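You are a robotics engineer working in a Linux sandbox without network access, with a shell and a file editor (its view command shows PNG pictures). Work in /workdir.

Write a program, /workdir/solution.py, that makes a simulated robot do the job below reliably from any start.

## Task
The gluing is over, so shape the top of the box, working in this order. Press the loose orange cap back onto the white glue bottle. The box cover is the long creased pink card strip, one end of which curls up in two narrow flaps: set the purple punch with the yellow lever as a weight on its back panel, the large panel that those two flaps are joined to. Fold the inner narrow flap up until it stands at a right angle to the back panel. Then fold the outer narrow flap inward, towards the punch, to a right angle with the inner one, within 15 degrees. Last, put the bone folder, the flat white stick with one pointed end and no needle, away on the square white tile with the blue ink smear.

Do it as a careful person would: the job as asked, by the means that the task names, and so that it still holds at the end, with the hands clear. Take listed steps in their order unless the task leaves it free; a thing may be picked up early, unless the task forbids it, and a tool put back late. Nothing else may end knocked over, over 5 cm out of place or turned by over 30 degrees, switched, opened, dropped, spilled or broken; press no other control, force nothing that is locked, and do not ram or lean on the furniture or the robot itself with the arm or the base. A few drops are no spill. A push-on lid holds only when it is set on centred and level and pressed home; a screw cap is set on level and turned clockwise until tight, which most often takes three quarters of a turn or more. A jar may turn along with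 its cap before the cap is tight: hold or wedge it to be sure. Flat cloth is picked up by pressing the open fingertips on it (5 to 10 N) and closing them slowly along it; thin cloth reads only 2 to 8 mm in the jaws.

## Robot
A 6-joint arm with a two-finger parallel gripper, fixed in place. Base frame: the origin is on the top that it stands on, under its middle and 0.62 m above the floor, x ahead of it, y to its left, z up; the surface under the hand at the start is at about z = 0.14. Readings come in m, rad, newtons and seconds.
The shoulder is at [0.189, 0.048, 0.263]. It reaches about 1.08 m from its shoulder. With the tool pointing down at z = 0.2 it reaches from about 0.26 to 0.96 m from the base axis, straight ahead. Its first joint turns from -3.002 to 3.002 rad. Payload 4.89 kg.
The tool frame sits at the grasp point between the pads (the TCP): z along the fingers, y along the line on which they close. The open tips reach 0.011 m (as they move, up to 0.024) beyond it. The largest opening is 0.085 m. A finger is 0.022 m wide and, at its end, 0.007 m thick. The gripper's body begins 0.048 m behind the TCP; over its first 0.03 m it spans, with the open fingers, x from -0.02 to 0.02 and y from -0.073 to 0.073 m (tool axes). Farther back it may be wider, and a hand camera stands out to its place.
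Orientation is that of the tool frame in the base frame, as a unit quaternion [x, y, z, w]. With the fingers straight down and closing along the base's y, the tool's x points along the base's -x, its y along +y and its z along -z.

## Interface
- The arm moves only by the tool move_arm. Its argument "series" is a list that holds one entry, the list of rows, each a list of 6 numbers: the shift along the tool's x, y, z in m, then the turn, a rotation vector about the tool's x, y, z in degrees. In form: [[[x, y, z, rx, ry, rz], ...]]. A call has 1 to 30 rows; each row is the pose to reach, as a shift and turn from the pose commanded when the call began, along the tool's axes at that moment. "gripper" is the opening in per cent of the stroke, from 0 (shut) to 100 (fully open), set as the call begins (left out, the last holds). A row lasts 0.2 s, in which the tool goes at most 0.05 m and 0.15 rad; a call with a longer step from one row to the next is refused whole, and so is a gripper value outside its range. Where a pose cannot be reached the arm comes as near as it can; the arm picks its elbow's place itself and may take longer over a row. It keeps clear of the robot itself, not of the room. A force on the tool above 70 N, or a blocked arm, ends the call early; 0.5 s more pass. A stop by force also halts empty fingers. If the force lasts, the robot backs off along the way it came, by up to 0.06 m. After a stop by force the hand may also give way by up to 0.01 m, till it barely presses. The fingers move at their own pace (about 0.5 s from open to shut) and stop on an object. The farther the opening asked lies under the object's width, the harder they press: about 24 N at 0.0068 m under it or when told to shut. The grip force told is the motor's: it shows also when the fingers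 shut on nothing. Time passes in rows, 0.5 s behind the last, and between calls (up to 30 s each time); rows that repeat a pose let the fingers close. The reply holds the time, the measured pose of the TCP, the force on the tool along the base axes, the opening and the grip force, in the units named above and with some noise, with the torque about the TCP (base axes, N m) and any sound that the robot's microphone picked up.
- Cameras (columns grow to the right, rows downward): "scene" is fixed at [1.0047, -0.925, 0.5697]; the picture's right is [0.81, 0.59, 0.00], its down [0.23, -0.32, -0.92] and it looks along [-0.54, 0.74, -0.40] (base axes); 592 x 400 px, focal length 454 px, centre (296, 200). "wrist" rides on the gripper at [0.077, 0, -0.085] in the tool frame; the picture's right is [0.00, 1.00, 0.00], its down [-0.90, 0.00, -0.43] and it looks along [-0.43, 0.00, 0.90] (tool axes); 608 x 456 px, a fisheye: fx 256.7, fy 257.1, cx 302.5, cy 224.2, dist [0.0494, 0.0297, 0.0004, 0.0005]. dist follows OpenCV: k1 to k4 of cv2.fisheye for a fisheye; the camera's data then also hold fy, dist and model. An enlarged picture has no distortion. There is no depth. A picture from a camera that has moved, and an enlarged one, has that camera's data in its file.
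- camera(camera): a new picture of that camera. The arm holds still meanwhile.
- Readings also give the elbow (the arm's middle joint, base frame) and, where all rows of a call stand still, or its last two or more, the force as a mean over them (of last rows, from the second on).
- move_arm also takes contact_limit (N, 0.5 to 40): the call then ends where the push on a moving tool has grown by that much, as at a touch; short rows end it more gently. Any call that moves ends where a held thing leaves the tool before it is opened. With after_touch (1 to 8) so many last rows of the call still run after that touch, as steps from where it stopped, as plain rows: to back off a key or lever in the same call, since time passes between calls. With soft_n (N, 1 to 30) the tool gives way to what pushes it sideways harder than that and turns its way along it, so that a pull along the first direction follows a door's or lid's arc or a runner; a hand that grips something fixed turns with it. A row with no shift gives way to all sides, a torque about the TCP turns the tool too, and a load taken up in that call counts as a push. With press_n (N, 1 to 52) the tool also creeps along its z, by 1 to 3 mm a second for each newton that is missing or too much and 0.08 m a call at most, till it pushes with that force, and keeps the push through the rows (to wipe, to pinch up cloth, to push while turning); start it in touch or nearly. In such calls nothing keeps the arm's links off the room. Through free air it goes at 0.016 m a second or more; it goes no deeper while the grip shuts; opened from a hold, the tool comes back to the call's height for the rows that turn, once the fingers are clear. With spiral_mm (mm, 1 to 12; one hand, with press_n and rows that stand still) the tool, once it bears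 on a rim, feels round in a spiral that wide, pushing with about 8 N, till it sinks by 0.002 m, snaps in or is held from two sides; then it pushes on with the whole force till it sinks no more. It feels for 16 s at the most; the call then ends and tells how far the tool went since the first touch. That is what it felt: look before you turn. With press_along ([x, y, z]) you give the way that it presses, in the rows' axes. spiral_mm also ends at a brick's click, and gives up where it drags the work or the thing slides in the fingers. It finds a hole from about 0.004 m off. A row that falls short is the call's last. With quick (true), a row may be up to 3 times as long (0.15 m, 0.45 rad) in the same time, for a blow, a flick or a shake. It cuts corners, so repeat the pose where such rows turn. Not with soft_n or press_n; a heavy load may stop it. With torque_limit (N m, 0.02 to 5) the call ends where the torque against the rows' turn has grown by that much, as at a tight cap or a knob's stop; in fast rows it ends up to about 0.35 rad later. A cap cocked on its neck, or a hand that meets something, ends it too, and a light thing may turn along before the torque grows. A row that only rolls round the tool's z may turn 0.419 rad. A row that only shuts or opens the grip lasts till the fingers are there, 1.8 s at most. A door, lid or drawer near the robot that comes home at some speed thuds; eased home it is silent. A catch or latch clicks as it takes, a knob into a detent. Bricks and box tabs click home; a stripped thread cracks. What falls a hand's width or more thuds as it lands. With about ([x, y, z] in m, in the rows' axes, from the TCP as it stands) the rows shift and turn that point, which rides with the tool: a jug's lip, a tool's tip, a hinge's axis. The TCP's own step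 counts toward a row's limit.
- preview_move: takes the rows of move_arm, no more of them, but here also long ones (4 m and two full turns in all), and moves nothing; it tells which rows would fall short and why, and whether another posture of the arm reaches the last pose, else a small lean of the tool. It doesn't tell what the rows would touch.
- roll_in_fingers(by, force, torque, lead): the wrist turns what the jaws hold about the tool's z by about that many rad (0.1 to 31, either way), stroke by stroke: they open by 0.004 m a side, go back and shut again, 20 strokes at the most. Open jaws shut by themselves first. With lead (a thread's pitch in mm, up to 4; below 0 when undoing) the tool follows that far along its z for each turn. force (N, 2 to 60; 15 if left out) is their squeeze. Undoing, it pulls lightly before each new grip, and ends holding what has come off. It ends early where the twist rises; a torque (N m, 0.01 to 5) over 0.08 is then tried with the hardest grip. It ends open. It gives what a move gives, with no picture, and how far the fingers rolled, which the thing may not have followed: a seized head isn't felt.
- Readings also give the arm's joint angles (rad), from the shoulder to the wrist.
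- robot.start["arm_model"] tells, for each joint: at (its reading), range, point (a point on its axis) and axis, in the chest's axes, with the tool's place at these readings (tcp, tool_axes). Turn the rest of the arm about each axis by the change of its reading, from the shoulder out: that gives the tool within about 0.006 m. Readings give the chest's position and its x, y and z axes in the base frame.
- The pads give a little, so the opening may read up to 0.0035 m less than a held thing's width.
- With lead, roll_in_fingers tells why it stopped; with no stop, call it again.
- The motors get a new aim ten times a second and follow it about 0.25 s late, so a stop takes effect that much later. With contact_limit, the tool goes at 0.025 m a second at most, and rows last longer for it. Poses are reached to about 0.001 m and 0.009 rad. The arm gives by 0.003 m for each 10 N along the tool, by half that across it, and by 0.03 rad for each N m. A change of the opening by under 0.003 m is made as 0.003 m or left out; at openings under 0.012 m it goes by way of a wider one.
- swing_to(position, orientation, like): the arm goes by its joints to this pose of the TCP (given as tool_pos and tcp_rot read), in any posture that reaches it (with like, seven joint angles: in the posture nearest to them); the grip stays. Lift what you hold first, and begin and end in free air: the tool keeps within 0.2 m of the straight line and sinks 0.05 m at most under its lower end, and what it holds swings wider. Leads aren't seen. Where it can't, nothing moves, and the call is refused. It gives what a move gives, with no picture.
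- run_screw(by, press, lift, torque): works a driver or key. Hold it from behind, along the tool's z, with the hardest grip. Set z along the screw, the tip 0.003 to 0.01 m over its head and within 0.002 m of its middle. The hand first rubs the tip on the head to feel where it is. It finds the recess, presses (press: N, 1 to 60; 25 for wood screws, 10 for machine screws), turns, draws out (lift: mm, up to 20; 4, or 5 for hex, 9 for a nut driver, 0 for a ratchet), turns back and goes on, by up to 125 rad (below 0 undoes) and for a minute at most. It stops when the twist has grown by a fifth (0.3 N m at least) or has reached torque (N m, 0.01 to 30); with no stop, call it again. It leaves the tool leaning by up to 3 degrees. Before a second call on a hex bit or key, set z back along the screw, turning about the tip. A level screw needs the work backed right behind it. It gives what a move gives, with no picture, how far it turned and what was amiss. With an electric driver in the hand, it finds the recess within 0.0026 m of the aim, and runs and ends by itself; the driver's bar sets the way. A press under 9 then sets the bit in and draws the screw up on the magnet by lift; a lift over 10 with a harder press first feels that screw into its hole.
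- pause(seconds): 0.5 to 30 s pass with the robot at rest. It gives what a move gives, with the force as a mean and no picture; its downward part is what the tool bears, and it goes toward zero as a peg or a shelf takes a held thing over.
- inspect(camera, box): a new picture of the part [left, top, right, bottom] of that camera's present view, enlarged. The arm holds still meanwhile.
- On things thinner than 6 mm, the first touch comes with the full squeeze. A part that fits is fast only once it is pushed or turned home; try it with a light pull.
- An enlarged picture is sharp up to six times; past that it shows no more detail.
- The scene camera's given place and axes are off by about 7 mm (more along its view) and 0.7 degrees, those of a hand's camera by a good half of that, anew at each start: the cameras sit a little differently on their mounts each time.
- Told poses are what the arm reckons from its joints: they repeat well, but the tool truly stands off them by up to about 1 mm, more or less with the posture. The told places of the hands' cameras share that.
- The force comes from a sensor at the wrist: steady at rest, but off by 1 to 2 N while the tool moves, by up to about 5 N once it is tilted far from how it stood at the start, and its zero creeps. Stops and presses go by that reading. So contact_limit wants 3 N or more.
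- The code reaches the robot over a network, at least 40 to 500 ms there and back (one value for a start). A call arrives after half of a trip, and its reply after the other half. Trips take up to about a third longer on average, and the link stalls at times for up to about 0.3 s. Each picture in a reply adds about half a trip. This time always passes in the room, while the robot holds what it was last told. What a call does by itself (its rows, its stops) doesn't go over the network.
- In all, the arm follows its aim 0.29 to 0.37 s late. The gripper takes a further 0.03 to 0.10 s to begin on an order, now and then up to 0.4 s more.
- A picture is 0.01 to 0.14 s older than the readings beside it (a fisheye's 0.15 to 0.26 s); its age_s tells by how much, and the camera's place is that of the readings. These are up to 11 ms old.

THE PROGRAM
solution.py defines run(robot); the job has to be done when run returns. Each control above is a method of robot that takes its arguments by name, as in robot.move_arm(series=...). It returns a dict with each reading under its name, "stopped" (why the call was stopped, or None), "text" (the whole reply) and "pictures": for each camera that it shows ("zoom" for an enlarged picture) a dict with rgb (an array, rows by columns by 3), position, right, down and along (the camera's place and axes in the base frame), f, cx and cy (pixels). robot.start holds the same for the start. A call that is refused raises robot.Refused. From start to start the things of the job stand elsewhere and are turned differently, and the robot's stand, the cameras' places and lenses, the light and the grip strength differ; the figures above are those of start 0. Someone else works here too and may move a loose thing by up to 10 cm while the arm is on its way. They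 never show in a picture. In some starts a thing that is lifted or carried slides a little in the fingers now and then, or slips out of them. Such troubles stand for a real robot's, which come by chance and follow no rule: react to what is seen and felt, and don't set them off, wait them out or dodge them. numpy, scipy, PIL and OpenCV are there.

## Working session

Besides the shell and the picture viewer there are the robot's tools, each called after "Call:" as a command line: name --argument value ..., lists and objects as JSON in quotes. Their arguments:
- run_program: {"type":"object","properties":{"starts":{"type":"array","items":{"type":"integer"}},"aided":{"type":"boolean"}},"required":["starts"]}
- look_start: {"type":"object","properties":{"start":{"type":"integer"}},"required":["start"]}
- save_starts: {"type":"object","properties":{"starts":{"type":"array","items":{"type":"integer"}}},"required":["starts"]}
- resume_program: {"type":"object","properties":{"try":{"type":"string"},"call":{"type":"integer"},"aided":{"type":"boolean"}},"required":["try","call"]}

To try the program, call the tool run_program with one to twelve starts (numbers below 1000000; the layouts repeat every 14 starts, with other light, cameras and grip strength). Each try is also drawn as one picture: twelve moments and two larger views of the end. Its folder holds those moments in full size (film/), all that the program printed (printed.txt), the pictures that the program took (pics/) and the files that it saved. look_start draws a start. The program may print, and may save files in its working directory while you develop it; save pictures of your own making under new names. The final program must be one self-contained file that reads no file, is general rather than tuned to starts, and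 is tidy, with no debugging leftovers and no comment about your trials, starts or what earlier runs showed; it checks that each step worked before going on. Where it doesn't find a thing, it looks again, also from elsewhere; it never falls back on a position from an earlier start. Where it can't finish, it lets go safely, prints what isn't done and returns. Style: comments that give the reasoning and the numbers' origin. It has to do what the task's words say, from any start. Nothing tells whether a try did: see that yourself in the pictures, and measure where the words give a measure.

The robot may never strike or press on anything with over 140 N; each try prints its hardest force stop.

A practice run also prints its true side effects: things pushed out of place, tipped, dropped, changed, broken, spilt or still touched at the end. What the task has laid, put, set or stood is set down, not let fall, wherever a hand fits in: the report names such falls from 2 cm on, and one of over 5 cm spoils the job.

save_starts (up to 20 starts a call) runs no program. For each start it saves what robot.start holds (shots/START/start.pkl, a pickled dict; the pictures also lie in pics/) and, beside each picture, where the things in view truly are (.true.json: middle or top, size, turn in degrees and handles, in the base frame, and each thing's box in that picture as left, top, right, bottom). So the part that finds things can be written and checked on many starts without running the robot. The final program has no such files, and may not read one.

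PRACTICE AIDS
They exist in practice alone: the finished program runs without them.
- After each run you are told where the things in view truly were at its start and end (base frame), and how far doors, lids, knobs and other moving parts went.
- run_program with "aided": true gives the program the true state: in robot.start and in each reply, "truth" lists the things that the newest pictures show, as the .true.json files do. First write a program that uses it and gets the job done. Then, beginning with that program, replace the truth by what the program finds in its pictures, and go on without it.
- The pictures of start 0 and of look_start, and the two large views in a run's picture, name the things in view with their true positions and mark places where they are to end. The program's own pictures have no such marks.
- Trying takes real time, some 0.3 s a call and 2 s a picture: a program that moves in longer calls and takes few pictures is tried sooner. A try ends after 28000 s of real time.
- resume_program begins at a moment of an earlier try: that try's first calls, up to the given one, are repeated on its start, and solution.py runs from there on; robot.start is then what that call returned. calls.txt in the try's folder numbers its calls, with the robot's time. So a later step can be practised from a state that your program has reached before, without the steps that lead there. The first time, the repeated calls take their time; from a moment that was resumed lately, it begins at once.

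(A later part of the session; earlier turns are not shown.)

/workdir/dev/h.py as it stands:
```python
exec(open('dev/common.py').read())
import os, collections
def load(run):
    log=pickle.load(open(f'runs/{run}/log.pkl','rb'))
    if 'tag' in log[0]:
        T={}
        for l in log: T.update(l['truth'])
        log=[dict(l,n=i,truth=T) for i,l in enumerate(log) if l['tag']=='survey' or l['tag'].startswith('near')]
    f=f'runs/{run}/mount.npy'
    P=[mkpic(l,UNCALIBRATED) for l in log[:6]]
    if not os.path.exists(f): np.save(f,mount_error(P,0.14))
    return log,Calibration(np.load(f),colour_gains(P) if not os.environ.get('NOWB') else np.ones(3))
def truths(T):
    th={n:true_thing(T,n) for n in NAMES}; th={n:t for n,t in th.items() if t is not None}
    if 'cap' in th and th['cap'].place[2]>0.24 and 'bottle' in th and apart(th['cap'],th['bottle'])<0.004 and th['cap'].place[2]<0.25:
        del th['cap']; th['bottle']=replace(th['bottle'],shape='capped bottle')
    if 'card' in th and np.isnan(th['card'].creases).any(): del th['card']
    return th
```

```bash
cd /workdir && cat src/5_job.py; cat dev/tail.py; cat dev/ed.py; cat dev/s.sh
```

```text
# ------------------------------------------------------------------------------------------------
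# The job
# ------------------------------------------------------------------------------------------------
class Job(Bench):
    def __init__(self, robot):
        super().__init__(robot)
        self.cap_home = False
        self.flaps = None           # the two flaps' angles, while they are known from close by
        self.overbend = [0.0, 0.0]  # how far each has to be bent past square to stay square

    # --- the cap

    def cap_is_home(self):
        return self.cap_home

    def cap_grip(self):
        """From above, by the upper 17 mm; leaning only where reach demands it."""
        cap, bottle = self.things['cap'], self.things['bottle']
        grips = [(2e-5 * abs(yaw) + 4e-4 * abs(pitch),
                  Grip(0.0125 * Z - bool(pitch) * FINGER_HALF * turn(Z, yaw - cap.yaw) @ X,
                       yaw - cap.yaw, pitch, 0.04))
                 for yaw in range(-180, 180, 15) for pitch in (0, -15, -25)]
        above_nozzle = replace(cap, place=bottle.place + (BOTTLE_HEIGHT + 0.015) * Z)
        return choose(grips, lambda grip: self.room_to_take('cap', grip)
                      if grip.on(above_nozzle).reachable else -np.inf)

    def set_cap(self):
        """Put it over the nozzle and push, as hard as the fingers can without sliding down it."""
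        self.cap_home = False
        grip = self.cap_grip()
        if grip is None:
            raise Setback('there is no room to take the cap')
        self.pick('cap', grip, CAP_WIDTH)

        def seated():
            axes = turn(Z, self.held.thing.riding(self.arm.hand).yaw)
            seat = self.things['bottle'].place + CAP_SEAT * Z
            return pose_for(self.held.thing, Thing('cap', seat, axes))

        clear = BOTTLE_HEIGHT - CAP_SEAT + 0.012
        self.carry(seated().raised(clear))
        for _ in range(3):
            moved = self.glance('bottle')
            self.arm.move(seated().raised(clear))
            if 'bottle' not in moved:
                break
        pose, self.arm.snapped = seated(), False
        touched = self.arm.feel(pose.raised(0.008), pose.shifted(-0.008 * Z), force=4)
        self.check_load()
        if not touched or self.arm.pose.place[2] > pose.place[2] + 0.01:
            raise Setback('the cap did not go over the nozzle')
        for force in (12, 22):
            if not self.arm.snapped:
                self.arm.push(force)
        self.cap_home = self.arm.snapped
        self.release(self.things['bottle'].place[2] + CAP_SEAT)
        del self.things['cap']
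        self.glance('bottle')
        if not self.cap_is_set():
            raise Setback('the cap is not on the bottle')

    def press_cap(self):
        """Where no snap was heard: press on the cap's top with the shut tips."""
        def room_for(grip):
            return self.room_to_take('bottle', grip)

        bottle, top = self.things['bottle'], (CAP_SEAT + CAP_HEIGHT) * Z
        grip = choose([(2e-5 * abs(yaw) + 4e-4 * abs(pitch), Grip(top, yaw - bottle.yaw, pitch, 0))
                       for yaw in range(-180, 180, 30) for pitch in (0, -10)], room_for)
        if grip is None:
            raise Setback('there is no room to press on the cap')
        pose = self.approach('bottle', grip)
        self.arm.snapped = False
        if not self.arm.feel(pose.raised(0.008), pose.shifted(-0.006 * Z), force=4):
            raise Setback('the fingers missed the cap')
        # Push fits take 45 N at the most.
        for force in (25, 38, 50):
            if not self.arm.snapped:
                self.arm.follow([self.arm.pose] * 12, press_n=force)
        self.cap_home = self.arm.snapped or self.arm.pose.place[2] < pose.place[2] + 0.002
        self.arm.follow(between([self.arm.pose, self.arm.pose.raised(0.04)], 0.005))
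        self.rise()
        self.glance('bottle')

    # --- the punch

    def punch_is_on(self):
        """It must bear on the back panel; while the flaps are down, also leave them room."""
        if self.flaps is None:
            self.measure_flaps()
        if 'punch' in self.fallen and self.punch_grip():
            return False        # what fell into its place is set down properly
        card = self.things['card']
        x, y, _ = card.local(self.things['punch'].place)
        return (-0.003 if card.creases[0] < 50 else -0.015) < x < 0.025 and abs(y) < 0.02

    def room_on_panel(self, held, goal):
        pose = pose_for(held, goal)
        if not pose.reachable:
            return -np.inf
        card = cloud([self.things['card']])
        raised = card[card[:, 2] > self.table + 0.009]
        return min(room(column(pose), whole_hand(FULL_OPENING) + held.parts,
                        cloud(self.others('punch', 'card'))),
                   room(column(pose), whole_hand(FULL_OPENING), raised))

    def punch_goal(self, held):
        """On the back panel, 20 mm from the hinge to leave the flaps free, the lever away from them."""
        card = self.things['card']
        goals = [(0.8 * abs(y) + 0.5 * abs(x - 0.006) + 3e-5 * abs(yaw) + 0.001 * (yaw % 90 != 0),
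                  Thing('punch', card.world([x, y, CARD_THICKNESS]), turn(Z, card.yaw + yaw)))
                 for x in (0.002, 0.006, 0.012) for y in (-0.008, 0, 0.008) for yaw in range(-90, 91, 30)]
        return choose(goals, lambda goal: self.room_on_panel(held, goal))

    def punch_grip(self):
        """Across its sides, clear of the lever.  A leaning hand passes a bottle close by."""
        punch = self.things['punch']

        def room_for(grip):
            gap = self.room_to_take('punch', grip)
            if gap < SCANT:
                return gap
            held = punch.seen_from(grip.on(punch))
            goal = self.punch_goal(held)
            return min(gap, self.room_on_panel(held, goal)) if goal else -np.inf

        grips = []
        for yaw, pitch, x in itertools.product((0, 180), (0, -15, 15, -30, 30), (0, -0.007, 0.007)):
            edge = x + np.sign(pitch) * np.cos(np.radians(yaw)) * FINGER_HALF
            grips.append((2e-4 * abs(pitch) + 0.3 * abs(x) + 0.001 * (yaw == 180),
                          Grip(np.array([edge, 0, 0.010 - 2e-4 * abs(pitch)]), yaw, pitch, FULL_OPENING)))
        return choose(grips, room_for)

    def set_punch(self):
        grip = self.punch_grip()
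        if grip is None:
            raise Setback('there is no room to take the punch')
        self.pick('punch', grip, PUNCH_WIDTH)
        for _ in range(3):
            goal = self.punch_goal(self.held.thing)
            if goal is None:
                raise Setback('there is no room to set the punch down')
            self.carry(pose_for(self.held.thing, goal).raised(LOW))
            if not self.glance('card', refine=False):
                break
        self.set_down(goal)
        self.flaps = None
        self.glance('punch')

    # --- the flaps

    def flap_views(self):
        """A pose on either side from which the camera sees the flaps aslant."""
        card, points = self.things['card'], cloud(self.others())
        target = card.world(HINGE + 0.025 * Z)
        ray = turn(Y, 12 - CAMERA_SLANT) @ Z    # 12 degrees off the camera's axis: clear of the tips
        for side in (1, -1):
            views = [(1e-4 * abs(yaw - 60) + 2e-4 * (pitch + 30) + 0.05 * distance,
                      Pose(target, card.yaw + side * yaw, pitch).putting(CAMERA + distance * ray, target))
                     for yaw in range(20, 121, 10) for pitch in (-30, -15, 0) for distance in (0.18, 0.24)]
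            view = choose(views, lambda view: room(column(view), whole_hand(0), points) - 0.01
                          if view.reachable else -np.inf)
            if view:
                yield view

    def measure_flaps(self):
        pictures = []
        for view in list(self.flap_views()):
            self.travel(view, 0)
            pictures.append(self.photograph())
        if not pictures:
            raise Setback('there is no room to look at the flaps')
        sighting = fit_flaps(self.things['card'], pictures, self.others('card'))
        if sighting.score < 0.55:
            raise Setback('the flaps are not to be seen where they were')
        self.things['card'], self.flaps = sighting.thing, sighting.thing.creases[:2]

    def inner_is_up(self):
        # Folding the outer flap draws the inner one along by about 2 degrees.
        return 85 < self.flaps[0] < (98 if self.outer_is_folded() else 94)

    def outer_is_folded(self):
        return 83 < self.flaps[1] < 101

    def stroke(self, spots, pitch, edge, expected):
        """Draw the shut fingertips' edge towards the punch (1), their middle (0) or their other
        edge (-1) through these spots, which are given from the middle of the hinge in the card's
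        axes.  Then measure the flaps, which should stand at the expected angles."""
        card, points = self.things['card'], cloud(self.others('card', 'folder', 'punch'))
        ways = []
        for facing, aside in itertools.product((1, -1), (0, -0.01, 0.01, -0.02, 0.02)):
            hand = Pose(card.place, card.yaw + 90 * (1 - facing), facing * pitch)
            tip = np.array([-facing * edge * FINGER_HALF, 0, tip_reach(0)])
            ways.append((0.002 * (1 - facing) + 0.3 * abs(aside),
                         [hand.putting(tip, card.world(HINGE + spot + aside * Y)) for spot in spots]))
        way = choose(ways, lambda way: room(way + column(way[0]), whole_hand(0), points)
                     if all(pose.reachable for pose in way) else -np.inf)
        if way is None:
            raise Setback('there is no room to fold the flap')
        self.flaps = None
        self.travel(self.aloft(way[0]), FULL_OPENING)   # shut fingers would hide the card
        self.confirm('card', refine=False)
        self.arm.set_opening(0)
        self.arm.move(way[0].raised(0.025))
        self.things['card'] = replace(card, creases=np.r_[expected, card.creases[2:]])
        # A crease gives at under 1 N, so whatever is felt is something else.
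        if self.arm.follow(between([self.arm.pose, *way], 0.003), contact_limit=10):
            raise Setback('the fingers met something hard at the flaps')
        self.arm.move(self.arm.pose.raised(0.04), step=0.02)
        self.measure_flaps()

    def learn_overbend(self, flap):
        """The stroke itself may miss by 5 degrees; what is missing beyond that has sprung back."""
        short = 90 - self.flaps[flap]
        self.overbend[flap] = float(np.clip(self.overbend[flap] + short - np.clip(short, -5, 5), 0, 20))

    def fold_inner(self):
        inner, outer = self.flaps

        def arc(radius, first, last):
            count = int(abs(last - first) / 4) + 2
            return [radius * flap_direction(angle) for angle in np.linspace(first, last, count)]

        if inner > 90:
            # Too far: push it back by the outer flap's free edge, 3 mm under the tips' corner.
            spots = [INNER_FLAP * flap_direction(angle) + OUTER_FLAP * flap_direction(angle + outer)
                     - 0.003 * Z for angle in np.linspace(inner, 91, 6)]
            self.stroke([spots[0] + 0.005 * X, *spots, spots[-1] + 0.005 * X], 0, -1, (90, outer))
            return
        # The outer crease is the weaker one, so the push must stay at or under it: first at the
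        # crease itself, which keeps the tips above a folder lying there, then 4 mm below it.
        spots, aim = [], 88 + self.overbend[0]      # 2 degrees are the card's and the pads' skin
        if inner < 45:
            spots = arc(INNER_FLAP, max(inner + 2, 24), 54)
            spots = [spots[0] - 0.012 * X, *spots, spots[-1] - 0.012 * X]
            aim += 4                                # over a long stroke, the card creeps by 2 mm
        sweep = arc(0.030, max(inner - 20, 35), aim)
        self.stroke([*spots, *sweep, sweep[-1] - 0.015 * X], -12, 1, (90, outer))
        self.learn_overbend(0)

    def fold_outer(self):
        inner, outer = self.flaps
        if outer > 90:
            raise Setback('the outer flap is folded too far')
        # The flat of the tips follows the free edge round, so that it pushes square to the flap.
        spots = [INNER_FLAP * flap_direction(inner) + OUTER_FLAP * flap_direction(inner + angle)
                 for angle in np.linspace(outer - 8, 86 + self.overbend[1], 12)]
        self.stroke(spots, 0, 0, (inner, 90))
        self.learn_overbend(1)

    # --- the folder

    def folder_is_away(self):
        if 'folder' in self.fallen and self.folder_grip(self.things['folder']):
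            return False        # what fell into its place is set down properly
        spot = self.things['tile'].local(self.things['folder'].place)
        return np.abs(spot[:2]).max() < 0.03

    def folder_grip(self, folder):
        """Across its width, near its middle; the hand may lean along it to gain reach."""
        grips = [(4e-4 * abs(pitch) + 0.2 * abs(x + 0.005) + 0.3 * abs(y) + 0.1 * (0.036 - opening)
                  + 1e-5 * abs(Pose(folder.place, folder.yaw + yaw).twist),
                  Grip(np.array([x, y, 0.0015]), yaw, pitch, opening))
                 for yaw in (0, 180) for pitch in (0, -12, 12, -24, 24, -33, 33)
                 for x in (-0.005, 0.01, -0.02, 0.022, -0.032)
                 for y, opening in ((0, 0.036), (0, 0.03), (0.003, 0.034), (-0.003, 0.034))]
        return choose(grips, lambda grip: self.room_to_take('folder', grip, folder))

    def touch_table(self, pose):
        """Bring the tips down to the pose's place until they touch, then lift them 1.5 mm.  They
        may land a little higher, on card or on a mat."""
        if not self.arm.feel(pose.raised(0.002), pose.shifted(-0.007 * Z), force=4):
            raise Setback('the fingers found no table')
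        if self.arm.pose.place[2] > pose.place[2] + 0.01:
            raise Setback('the fingers met something beside the folder')
        self.arm.move(replace(pose, place=np.r_[pose.place[:2], self.arm.pose.place[2] + 0.0015]))

    def nudge(self):
        """Where to set the shut tips behind one end of the folder, and how far to draw it in.
        That brings it nearer and turns it along the arm, so that a leaning hand can take it."""
        folder, points = self.things['folder'], cloud(self.others('folder'))
        side = np.sign(folder.axes[:, 1] @ (folder.place - SHOULDER))
        inward, options = -side * folder.axes[:, 1], []
        for x, length, pitch in itertools.product((-0.055, 0.055), (0.03, 0.05, 0.07, 0.09),
                                                  (-10, -22, -30, -37)):
            # A stick pushed at x swings about the point at which its friction balances.
            arm = np.sign(x) * np.hypot(x, FOLDER_LENGTH / 2)
            pivot = folder.world((x - arm) * X)
            swings = [turn(Z, -side * np.degrees(np.arctan(gone / arm)))
                      for gone in np.linspace(0, length, 6)]
            stages = [replace(folder, place=pivot + swing @ (folder.place - pivot),
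                              axes=swing @ folder.axes) for swing in swings]
            slack = max(Grip(np.zeros(3), yaw, -24, 0.036).on(stages[-1]).slack for yaw in (0, 180))
            grip = Grip(np.array([x, side * (FOLDER_WIDTH / 2 + 0.012), 0.0015]), side * 90, pitch, 0)
            options.append((0.02 * length + 1e-4 * abs(pitch) + max(0, 0.015 - slack),
                            (grip, (length + 0.008) * inward, stages)))

        def room_for(option):
            grip, draw, stages = option
            way = between([grip.on(folder), grip.on(folder).shifted(draw)], 0.015)
            swept = min(part.gap(points, AMPLE) for part in stages[-1].parts + stages[3].parts)
            return min(self.room_to_take('folder', grip), room(way, whole_hand(0), points), swept)

        return choose(options, room_for)

    def nudge_folder(self):
        option = self.nudge()
        if option is None:
            raise Setback('the fingers cannot get at the folder')
        grip, draw, stages = option
        self.touch_table(self.approach('folder', grip))
        self.arm.follow(between([self.arm.pose, self.arm.pose.shifted(draw)], 0.005), contact_limit=10)
        self.arm.move(self.arm.pose.shifted(-0.012 * unit(draw)), step=0.005)
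        self.things['folder'] = stages[-1]
        self.rise()
        self.glance('folder')

    def draw_out(self):
        """Lift the folder; where the card overhangs it, slide it out first."""
        start, points = self.arm.pose.raised(0.002), cloud(self.others())
        parts = whole_hand(self.arm.opening) + self.held.thing.parts
        options = [(0.1 * length, [start, start.shifted(length * turn(Z, way) @ X)])
                   for length in (0, 0.02, 0.04, 0.06, 0.08) for way in range(0, 360 if length else 1, 30)]

        def room_for(way):
            if way[1].slack < 0 or room(between(way, 0.005), parts, points) < 0.001:
                return -np.inf
            return room(between([way[1].raised(0.006), way[1].raised(0.045)], 0.005), parts, points)

        way = choose(options, room_for) or [start]
        self.arm.move(*way, way[-1].raised(LOW), step=0.008)

    def clutter(self):
        """Points near the tile that may be solid: no picture shows bare table through them."""
        plan, tile, points = Plan(0.006), self.things['tile'], []
        for height in (0.015, 0.035, 0.06):
            spots = plan.points(self.table + height)
            off = np.abs(tile.local(spots)[..., :2]).max(axis=-1)
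            points.append(spots[self.maybe_solid(plan, height) & (off > TILE_SIDE / 2) & (off < 0.2)])
        return np.vstack(points)

    def tile_goal(self):
        """The middle of the tile.  The folder is longer than the tile, so it is turned the way in
        which its ends and the hand come near the least of what stands around."""
        tile, held, clutter = self.things['tile'], self.held.thing, self.clutter()
        parts, options = whole_hand(self.arm.opening + 0.016) + held.parts, []
        for yaw in range(0, 360, 15):
            goal = Thing('folder', tile.place + TILE_HEIGHT * Z, turn(Z, tile.yaw + yaw))
            pose = pose_for(held, goal)
            near = sum(np.sum(part.heights(pose.local(clutter)).max(axis=1) < 0.02) for part in parts)
            options.append((1e-4 * near + 2e-5 * abs(yaw % 90 - 45)
                            + 1e-5 * abs(pose.bearing + pose.twist - self.arm.pose.bearing - self.arm.pose.twist), goal))
        return choose(options, lambda goal: room(column(pose_for(held, goal)), parts, cloud(self.others('tile')))
                      if pose_for(held, goal).reachable else -np.inf)

    def put_folder_away(self):
        grip = self.folder_grip(self.things['folder'])
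        if grip is None:
            self.nudge_folder()
            return
        self.flaps = None       # they are checked once more at the end
        self.touch_table(self.approach('folder', grip))
        self.close_on('folder', FOLDER_WIDTH)
        self.draw_out()
        for _ in range(3):
            goal = self.tile_goal()
            if goal is None:
                raise Setback('there is no room at the tile')
            self.carry(pose_for(self.held.thing, goal).raised(LOW - TILE_HEIGHT))
            if not self.glance('tile', refine=False):
                break
        self.set_down(goal)
        self.glance('tile', 'folder')


def run(robot):
    job = Job(robot)
    steps = [('set the cap on the glue bottle', job.cap_is_set, job.set_cap),
             ('press the cap home', job.cap_is_home, job.press_cap),
             ('set the punch on the back panel', job.punch_is_on, job.set_punch),
             ('fold the inner flap up', job.inner_is_up, job.fold_inner),
             ('fold the outer flap inward', job.outer_is_folded, job.fold_outer),
             ('put the bone folder on the tile', job.folder_is_away, job.put_folder_away)]
    attempts, due, lost = [0] * len(steps), 0, True
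    while attempts[due] < 12:
        try:
            if lost:
                job.let_go()
                job.survey()
                job.flaps, lost = None, False
            # Every step is checked anew each time, as a later one may have undone it.
            for due, (_, is_done, do) in enumerate(steps):
                if not is_done():
                    do()
                    break
            else:
                job.rise()
                print('All steps are done.')
                return
        except Moved as change:
            print(f'{steps[due][0]}: planning anew, as {change} moved')
        except (Setback, robot.Refused) as trouble:
            print(f'{steps[due][0]}: {trouble}')
            lost = True
        attempts[due] += 1
    try:
        job.let_go()
    except (Setback, robot.Refused) as trouble:
        print(f'while letting go: {trouble}')
    print('Not done: ' + '; '.join(text for text, _, _ in steps[due:]))


# ---- development only
import pickle, time, traceback
_OUT=[]; _print=print
def print(*a): _OUT.append(' '.join(map(str,a))+'\n')
_N={'cap':('glue bottle cap',0,0.015),'bottle':('glue bottle',0,0.066),'punch':('corner punch',90,0.0152),'card':('box cover back panel',-90,0.001),'folder':('bone folder',0,0.0035),'tile':('ink mixing tile',0,0.0037)}
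_J=[]; _LOG=[]; _T={}; _seen={}
def _note(r,call):
    for t in r.get('truth',[]):
        o=_T.get(t['name']); held=_J and _J[0].held and _N[_J[0].held.name][0]
        if o and t['name'] in [v[0] for v in _N.values()] and t['name']!=held:
            d=np.array(t.get('centre',t.get('top')))-o.get('centre',o.get('top'))
            if np.abs(d).max()>0.012: print('   TRUTH',call,r.get('time_s'),t['name'],'now',t.get('centre',t.get('top')),'by',np.round(d,3),'tilt',t.get('tilt'))
        _T[t['name']]=t
    if r.get('stopped') and 'changed by as much' not in r['stopped']: print('   STOP',call,r['stopped'][:150])
    for l in r.get('text','').splitlines():
        if l.startswith('heard'): print('   ',call,l,r.get('time_s'))
class _Spy:
    def __init__(s,r): s.r=r; s.start=r.start; s.Refused=r.Refused; s.n=0; s.last=r.start
    def __getattr__(s,k):
        def f(**kw):
            r=getattr(s.r,k)(**kw); s.n+=1; _note(r,s.n)
            if 'tool_pos' in r:
                s.last=r; h=_J and _J[0].held; t=h and [t for t in r.get('truth',[]) if t['name']==_N[h.name][0]]
                if t:
                    t=t[0]; d=np.r_[Rotation.from_quat(r['tcp_rot']).inv().apply(np.array(t['centre'])-r['tool_pos'])*1e3,t.get('tilt',0)]
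                    if _seen.get('h') is not h: _seen.update(h=h,d=d,l=d)
                    if np.abs(d-_seen['l']).max()>2.2: print('   SLIDE',s.n,r['time_s'],h.name,np.round(d-_seen['d'],1),r['tool_pos']); _seen['l']=d
            if k=='camera': _LOG.append(dict(n=s.n,pic=r['pictures'].get('wrist'),truth=dict(_T),tool={q:s.last[q] for q in('tool_pos','tcp_rot','gripper_width')}))
            return r
        return f
def _err(n,th):
    k,dy,dz=_N[n]; t=_T.get(k)
    if t is None: return '%s@%s y%.0f'%(n,np.round(th.place,3).tolist(),th.yaw)+(str(np.round(th.creases[:2],1)) if n=='card' else '')
    c=np.array(t.get('centre',t.get('top'))); d=(th.world([0,0,dz])-c)*1e3
    sym={'cap':1e-9,'bottle':1e-9,'tile':90}.get(n,360)
    o='%s(%.1f %.1f %.1f y%.0f'%(n,*d,(th.yaw-t['yaw']-dy+sym/2)%sym-sym/2)
    if t.get('tilt') or th.tilt>1: o+=' tilt %.0f/%s'%(th.tilt,t.get('tilt'))
    if n=='card': o+=' %.1f/%s %.1f/%s'%(th.creases[0],_T.get('box top flap',{}).get('now'),th.creases[1],_T.get('flowered closing flap',{}).get('now'))
    return o+')'
def _wrap(cls,name,show):
    f=getattr(cls,name)
    def g(self,*a,**k):
        t0=time.process_time(); res=None
        try:
            res=f(self,*a,**k); return res
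        finally:
            try: print('%3d %s'%(self.robot.n,name),show(self,a,res),'[%.0fs]'%(time.process_time()-t0) if time.process_time()-t0>3 else '')
            except Exception as e: print(name,'?',repr(e))
    setattr(cls,name,g)
_P=lambda p:'%s y%.0f p%.0f'%(np.round(p.place,4).tolist(),p.yaw,p.pitch)
_wrap(Bench,'survey',lambda s,a,r:' '.join(_err(n,t) for n,t in s.things.items())+' table %.4f'%s.table)
_wrap(Bench,'glance',lambda s,a,r:'moved %s '%(r,)+' '.join(_err(n,s.things[n]) for n in a))
_wrap(Bench,'close_on',lambda s,a,r:'%s %s w%.4f '%(a[0],_P(s.arm.pose),s.arm.readings['gripper_width']))
_wrap(Bench,'carry',lambda s,a,r:_P(s.arm.pose))
_wrap(Job,'measure_flaps',lambda s,a,r:_err('card',s.things['card']))
_wrap(Job,'stroke',lambda s,a,r:_P(s.arm.pose))
_wrap(Arm,'feel',lambda s,a,r:'%s above far by %.1f'%(r,(s.pose.place[2]-a[1].place[2])*1e3))
_wrap(Job,'__init__',lambda s,a,r:_J.append(s))
_run=run
def run(robot):
    try: _run(_Spy(robot))
    except Exception: traceback.print_exc(); print(traceback.format_exc())
    open('out.txt','w').write(''.join(_OUT)); _print(_OUT[-1])
    pickle.dump(_LOG,open('log.pkl','wb'))
def edit(f,*pairs):
    f='/workdir/'+f; s=open(f).read()
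    for a,b in zip(pairs[::2],pairs[1::2]):
        assert s.count(a)==1,(s.count(a),a)
        s=s.replace(a,b)
    open(f,'w').write(s)
def cut(f,a,b,new):
    f='/workdir/'+f; s=open(f).read(); i=s.index(a); j=s.index(b,i) if b else len(s)
    open(f,'w').write(s[:i]+new+s[j:])
# short digest of the logs of a run
for d in /workdir/runs/$1_start*; do echo == $d; grep -v -E "glance moved \[\]|feel|carry \[|stroke|__init|close_on|fit_held|heard: thud|survey bottle|measure_fl" $d/out.txt | cut -c1-200; done
```

```bash
cd /workdir && awk 'length>100{print FILENAME":"FNR": "$0}' src/*.py; tail -c 50 src/*.py | cat -A | grep -v '^$' | tail -30; python3 -m pyflakes --version; python3 -m pycodestyle --version; cat dev/p.py | head -60; cat dev/drop.py
```

```text
src/1_shapes.py:64:         return (grid - height * self.faces[0][heights.argmax(axis=1)])[np.abs(height[:, 0]) < 0.0025]
src/1_shapes.py:107: BOTTLE_PARTS = [Part('label', lathe((0.0165, 0.001), (0.0175, 0.004), (0.0175, 0.082), (0.011, 0.094))),
src/1_shapes.py:126:                for colour, heights in (('white', (0.004, FOLDER_HEIGHT - 0.001)), (None, (0, 0.003)))],
src/1_shapes.py:189:                           [(s * gap, tip), (s * (gap + 0.007), tip), (s * (gap + 0.013), tip - 0.007),
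src/2_vision.py:5:     """The mask grown through the `maybe` pixels, by up to 20 px, as far as the nearest real edges."""
src/2_vision.py:43:     inner, outer = (cv2.GaussianBlur(image * zone[..., None], (0, 0), 1.5) / (weight[..., None] + 1e-9)
src/2_vision.py:60:     """The wrist camera's mount error (shift and turn in its own axes), and gains for its colours."""
src/2_vision.py:101:         """Weights that blend a convex part's corners into points about 3 px apart on its outline."""
src/2_vision.py:110:         at = np.interp(np.linspace(0, length[-1], count, endpoint=False), length, np.arange(len(ring)))
src/2_vision.py:223:     """For each coloured part, the weights of its outline points that the picture should show as an edge
src/2_vision.py:344:     sightings = [fit(replace(card, creases=np.r_[stage, card.creases[2:]]), pictures, ways, neighbours)
src/3_arm.py:38:         return heading(wrist) - np.degrees(np.arcsin(SIDE_STEP / max(np.hypot(*wrist[:2]), SIDE_STEP)))
src/3_arm.py:74:         start, end = (np.r_[pose.place, pose.bearing + pose.twist, pose.pitch] for pose in (one, two))
src/3_arm.py:107:                      *Rotation.from_matrix(hand.axes.T @ pose.axes).as_rotvec(degrees=True).tolist()]
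src/3_arm.py:199:         return Pose(thing.place, thing.yaw + self.yaw, self.pitch).putting(edge, level.world(self.spot))
src/4_bench.py:18:           (0.60, -0.30, 0.22, 0, -25), (0.62, -0.32, 0.23, -90, -10), (0.60, -0.36, 0.24, -170, 10)],
src/4_bench.py:198:             thing = replace(thing, axes=Rotation.align_vectors([Y], [across])[0].as_matrix() @ thing.axes)
src/4_bench.py:254:                         options.append((cost + 0.001 * (turned is first), ([first, via, last], shadow)))
src/5_job.py:108:         """On the back panel, 20 mm from the hinge to leave the flaps free, the lever away from them."""
src/5_job.py:112:                  for x in (0.002, 0.006, 0.012) for y in (-0.008, 0, 0.008) for yaw in range(-90, 91, 30)]
src/5_job.py:131:                           Grip(np.array([edge, 0, 0.010 - 2e-4 * abs(pitch)]), yaw, pitch, FULL_OPENING)))
src/5_job.py:156:         ray = turn(Y, 12 - CAMERA_SLANT) @ Z    # 12 degrees off the camera's axis: clear of the tips
src/5_job.py:159:                       Pose(target, card.yaw + side * yaw, pitch).putting(CAMERA + distance * ray, target))
src/5_job.py:160:                      for yaw in range(20, 121, 10) for pitch in (-30, -15, 0) for distance in (0.18, 0.24)]
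src/5_job.py:195:                          [hand.putting(tip, card.world(HINGE + spot + aside * Y)) for spot in spots]))
src/5_job.py:215:         self.overbend[flap] = float(np.clip(self.overbend[flap] + short - np.clip(short, -5, 5), 0, 20))
src/5_job.py:294:             grip = Grip(np.array([x, side * (FOLDER_WIDTH / 2 + 0.012), 0.0015]), side * 90, pitch, 0)
src/5_job.py:312:         self.arm.follow(between([self.arm.pose, self.arm.pose.shifted(draw)], 0.005), contact_limit=10)
src/5_job.py:323:                    for length in (0, 0.02, 0.04, 0.06, 0.08) for way in range(0, 360 if length else 1, 30)]
src/5_job.py:339:             points.append(spots[self.maybe_solid(plan, height) & (off > TILE_SIDE / 2) & (off < 0.2)])
src/5_job.py:350:             near = sum(np.sum(part.heights(pose.local(clutter)).max(axis=1) < 0.02) for part in parts)
src/5_job.py:352:                             + 1e-5 * abs(pose.bearing + pose.twist - self.arm.pose.bearing - self.arm.pose.twist), goal))
src/5_job.py:353:         return choose(options, lambda goal: room(column(pose_for(held, goal)), parts, cloud(self.others('tile')))
==> src/0_head.py <==$
    return replace(self, place=self.place + by)$
$
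$
$
==> src/1_shapes.py <==$
   # camera and bracket$
    return seen, unseen$
$
$
$
==> src/2_vision.py <==$
p.abs(each.thing.creases - card.creases).sum())$
$
$
$
==> src/3_arm.py <==$
lf.pitch).putting(edge, level.world(self.spot))$
$
$
$
==> src/4_bench.py <==$
ing(self.arm.opening + 0.012)$
        self.rise()$
$
==> src/5_job.py <==$
 + '; '.join(text for text, _, _ in steps[due:]))$
exec(open('dev/h.py').read())
def layout(s):
    T={}
    for c in ('scene','wrist'):
        for t in json.load(open(f'shots/{s}/pics/000_{c}.true.json'))['things']: T[t['name']]=t
    th={n:true_thing(T,n) for n in NAMES}; x=th['card'].place[0]
    th['cap']=Thing('cap',np.array([x+.15,-.35,.14])); th['card']=replace(th['card'],creases=np.array([21.9,57,5.4,12]))
    return th
class Fake:
    start=pickle.load(open('shots/0/start.pkl','rb'))
def G(g): return 'None' if g is None else '(%s y%d p%d o%d)'%(np.round(g.spot*1e3).astype(int),g.yaw,g.pitch,g.opening*1e3)
def plan(th):
    j=Job(Fake); j.things=dict(th); t0=time.time(); o=[]
    g=j.cap_grip(); o.append('cap '+G(g)+(' %.0f'%(j.room_to_take('cap',g)*1e3) if g else '')); del j.things['cap']; j.things['bottle']=replace(th['bottle'],shape='capped bottle')
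    g=j.punch_grip(); o.append('punch '+G(g))
    if g:
        held=th['punch'].seen_from(g.on(th['punch'])); goal=j.punch_goal(held); o.append('%.0f -> %s y%.0f %.0f'%(j.room_to_take('punch',g)*1e3,np.round(th['card'].local(goal.place)[:2]*1e3),goal.yaw,j.room_on_panel(held,goal)*1e3)); j.things['punch']=goal
    o.append('views '+str([(round(v.yaw),v.pitch) for v in j.flap_views()]))
    j.things['card']=replace(th['card'],creases=np.array([90,90,5.4,12]))
    g=j.folder_grip(th['folder']); o.append('folder '+G(g)+(' %.0f'%(j.room_to_take('folder',g)*1e3) if g else ''))
    if g is None:
        r=j.nudge(); o.append('nudge '+(G(r[0])+' %s yaw %.0f then '%(np.round(r[1],3),r[2][-1].yaw)+G(j.folder_grip(r[2][-1])) if r else 'None'))
    return ' '.join(o)+' %.0fs'%(time.time()-t0)
if __name__=='__main__':
    for s in range(14): print(s,plan(layout(s)))

_rng=np.random.default_rng(int(time.time()*1000)%100000); _todo={'punch':[(0.02,0.08)],'folder':[(0.03,0.13),(0.0,0.3)]}
_carry=Bench.carry
def _c(self,goal):
    q=_todo.get(self.held.name)
    if not q: return _carry(self,goal)
    way=between([self.arm.pose,*self.route(self.arm.pose,goal)],0.02); d=_rng.uniform(*q.pop(0))
    i=min(range(len(way)),key=lambda i:abs(apart(way[i],goal)-d)); self.arm.follow(way[:i+1]); self.arm.set_opening(self.arm.opening+0.012); self.arm.set_opening(self.held.width-0.012)
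    print('FORCED',self.held.name,round(d,3)); self.arm.follow(way[i:i+3]); raise Setback('forced')
Bench.carry=_c
python3.13: No module named pyflakes
python3.13: No module named pycodestyle
```

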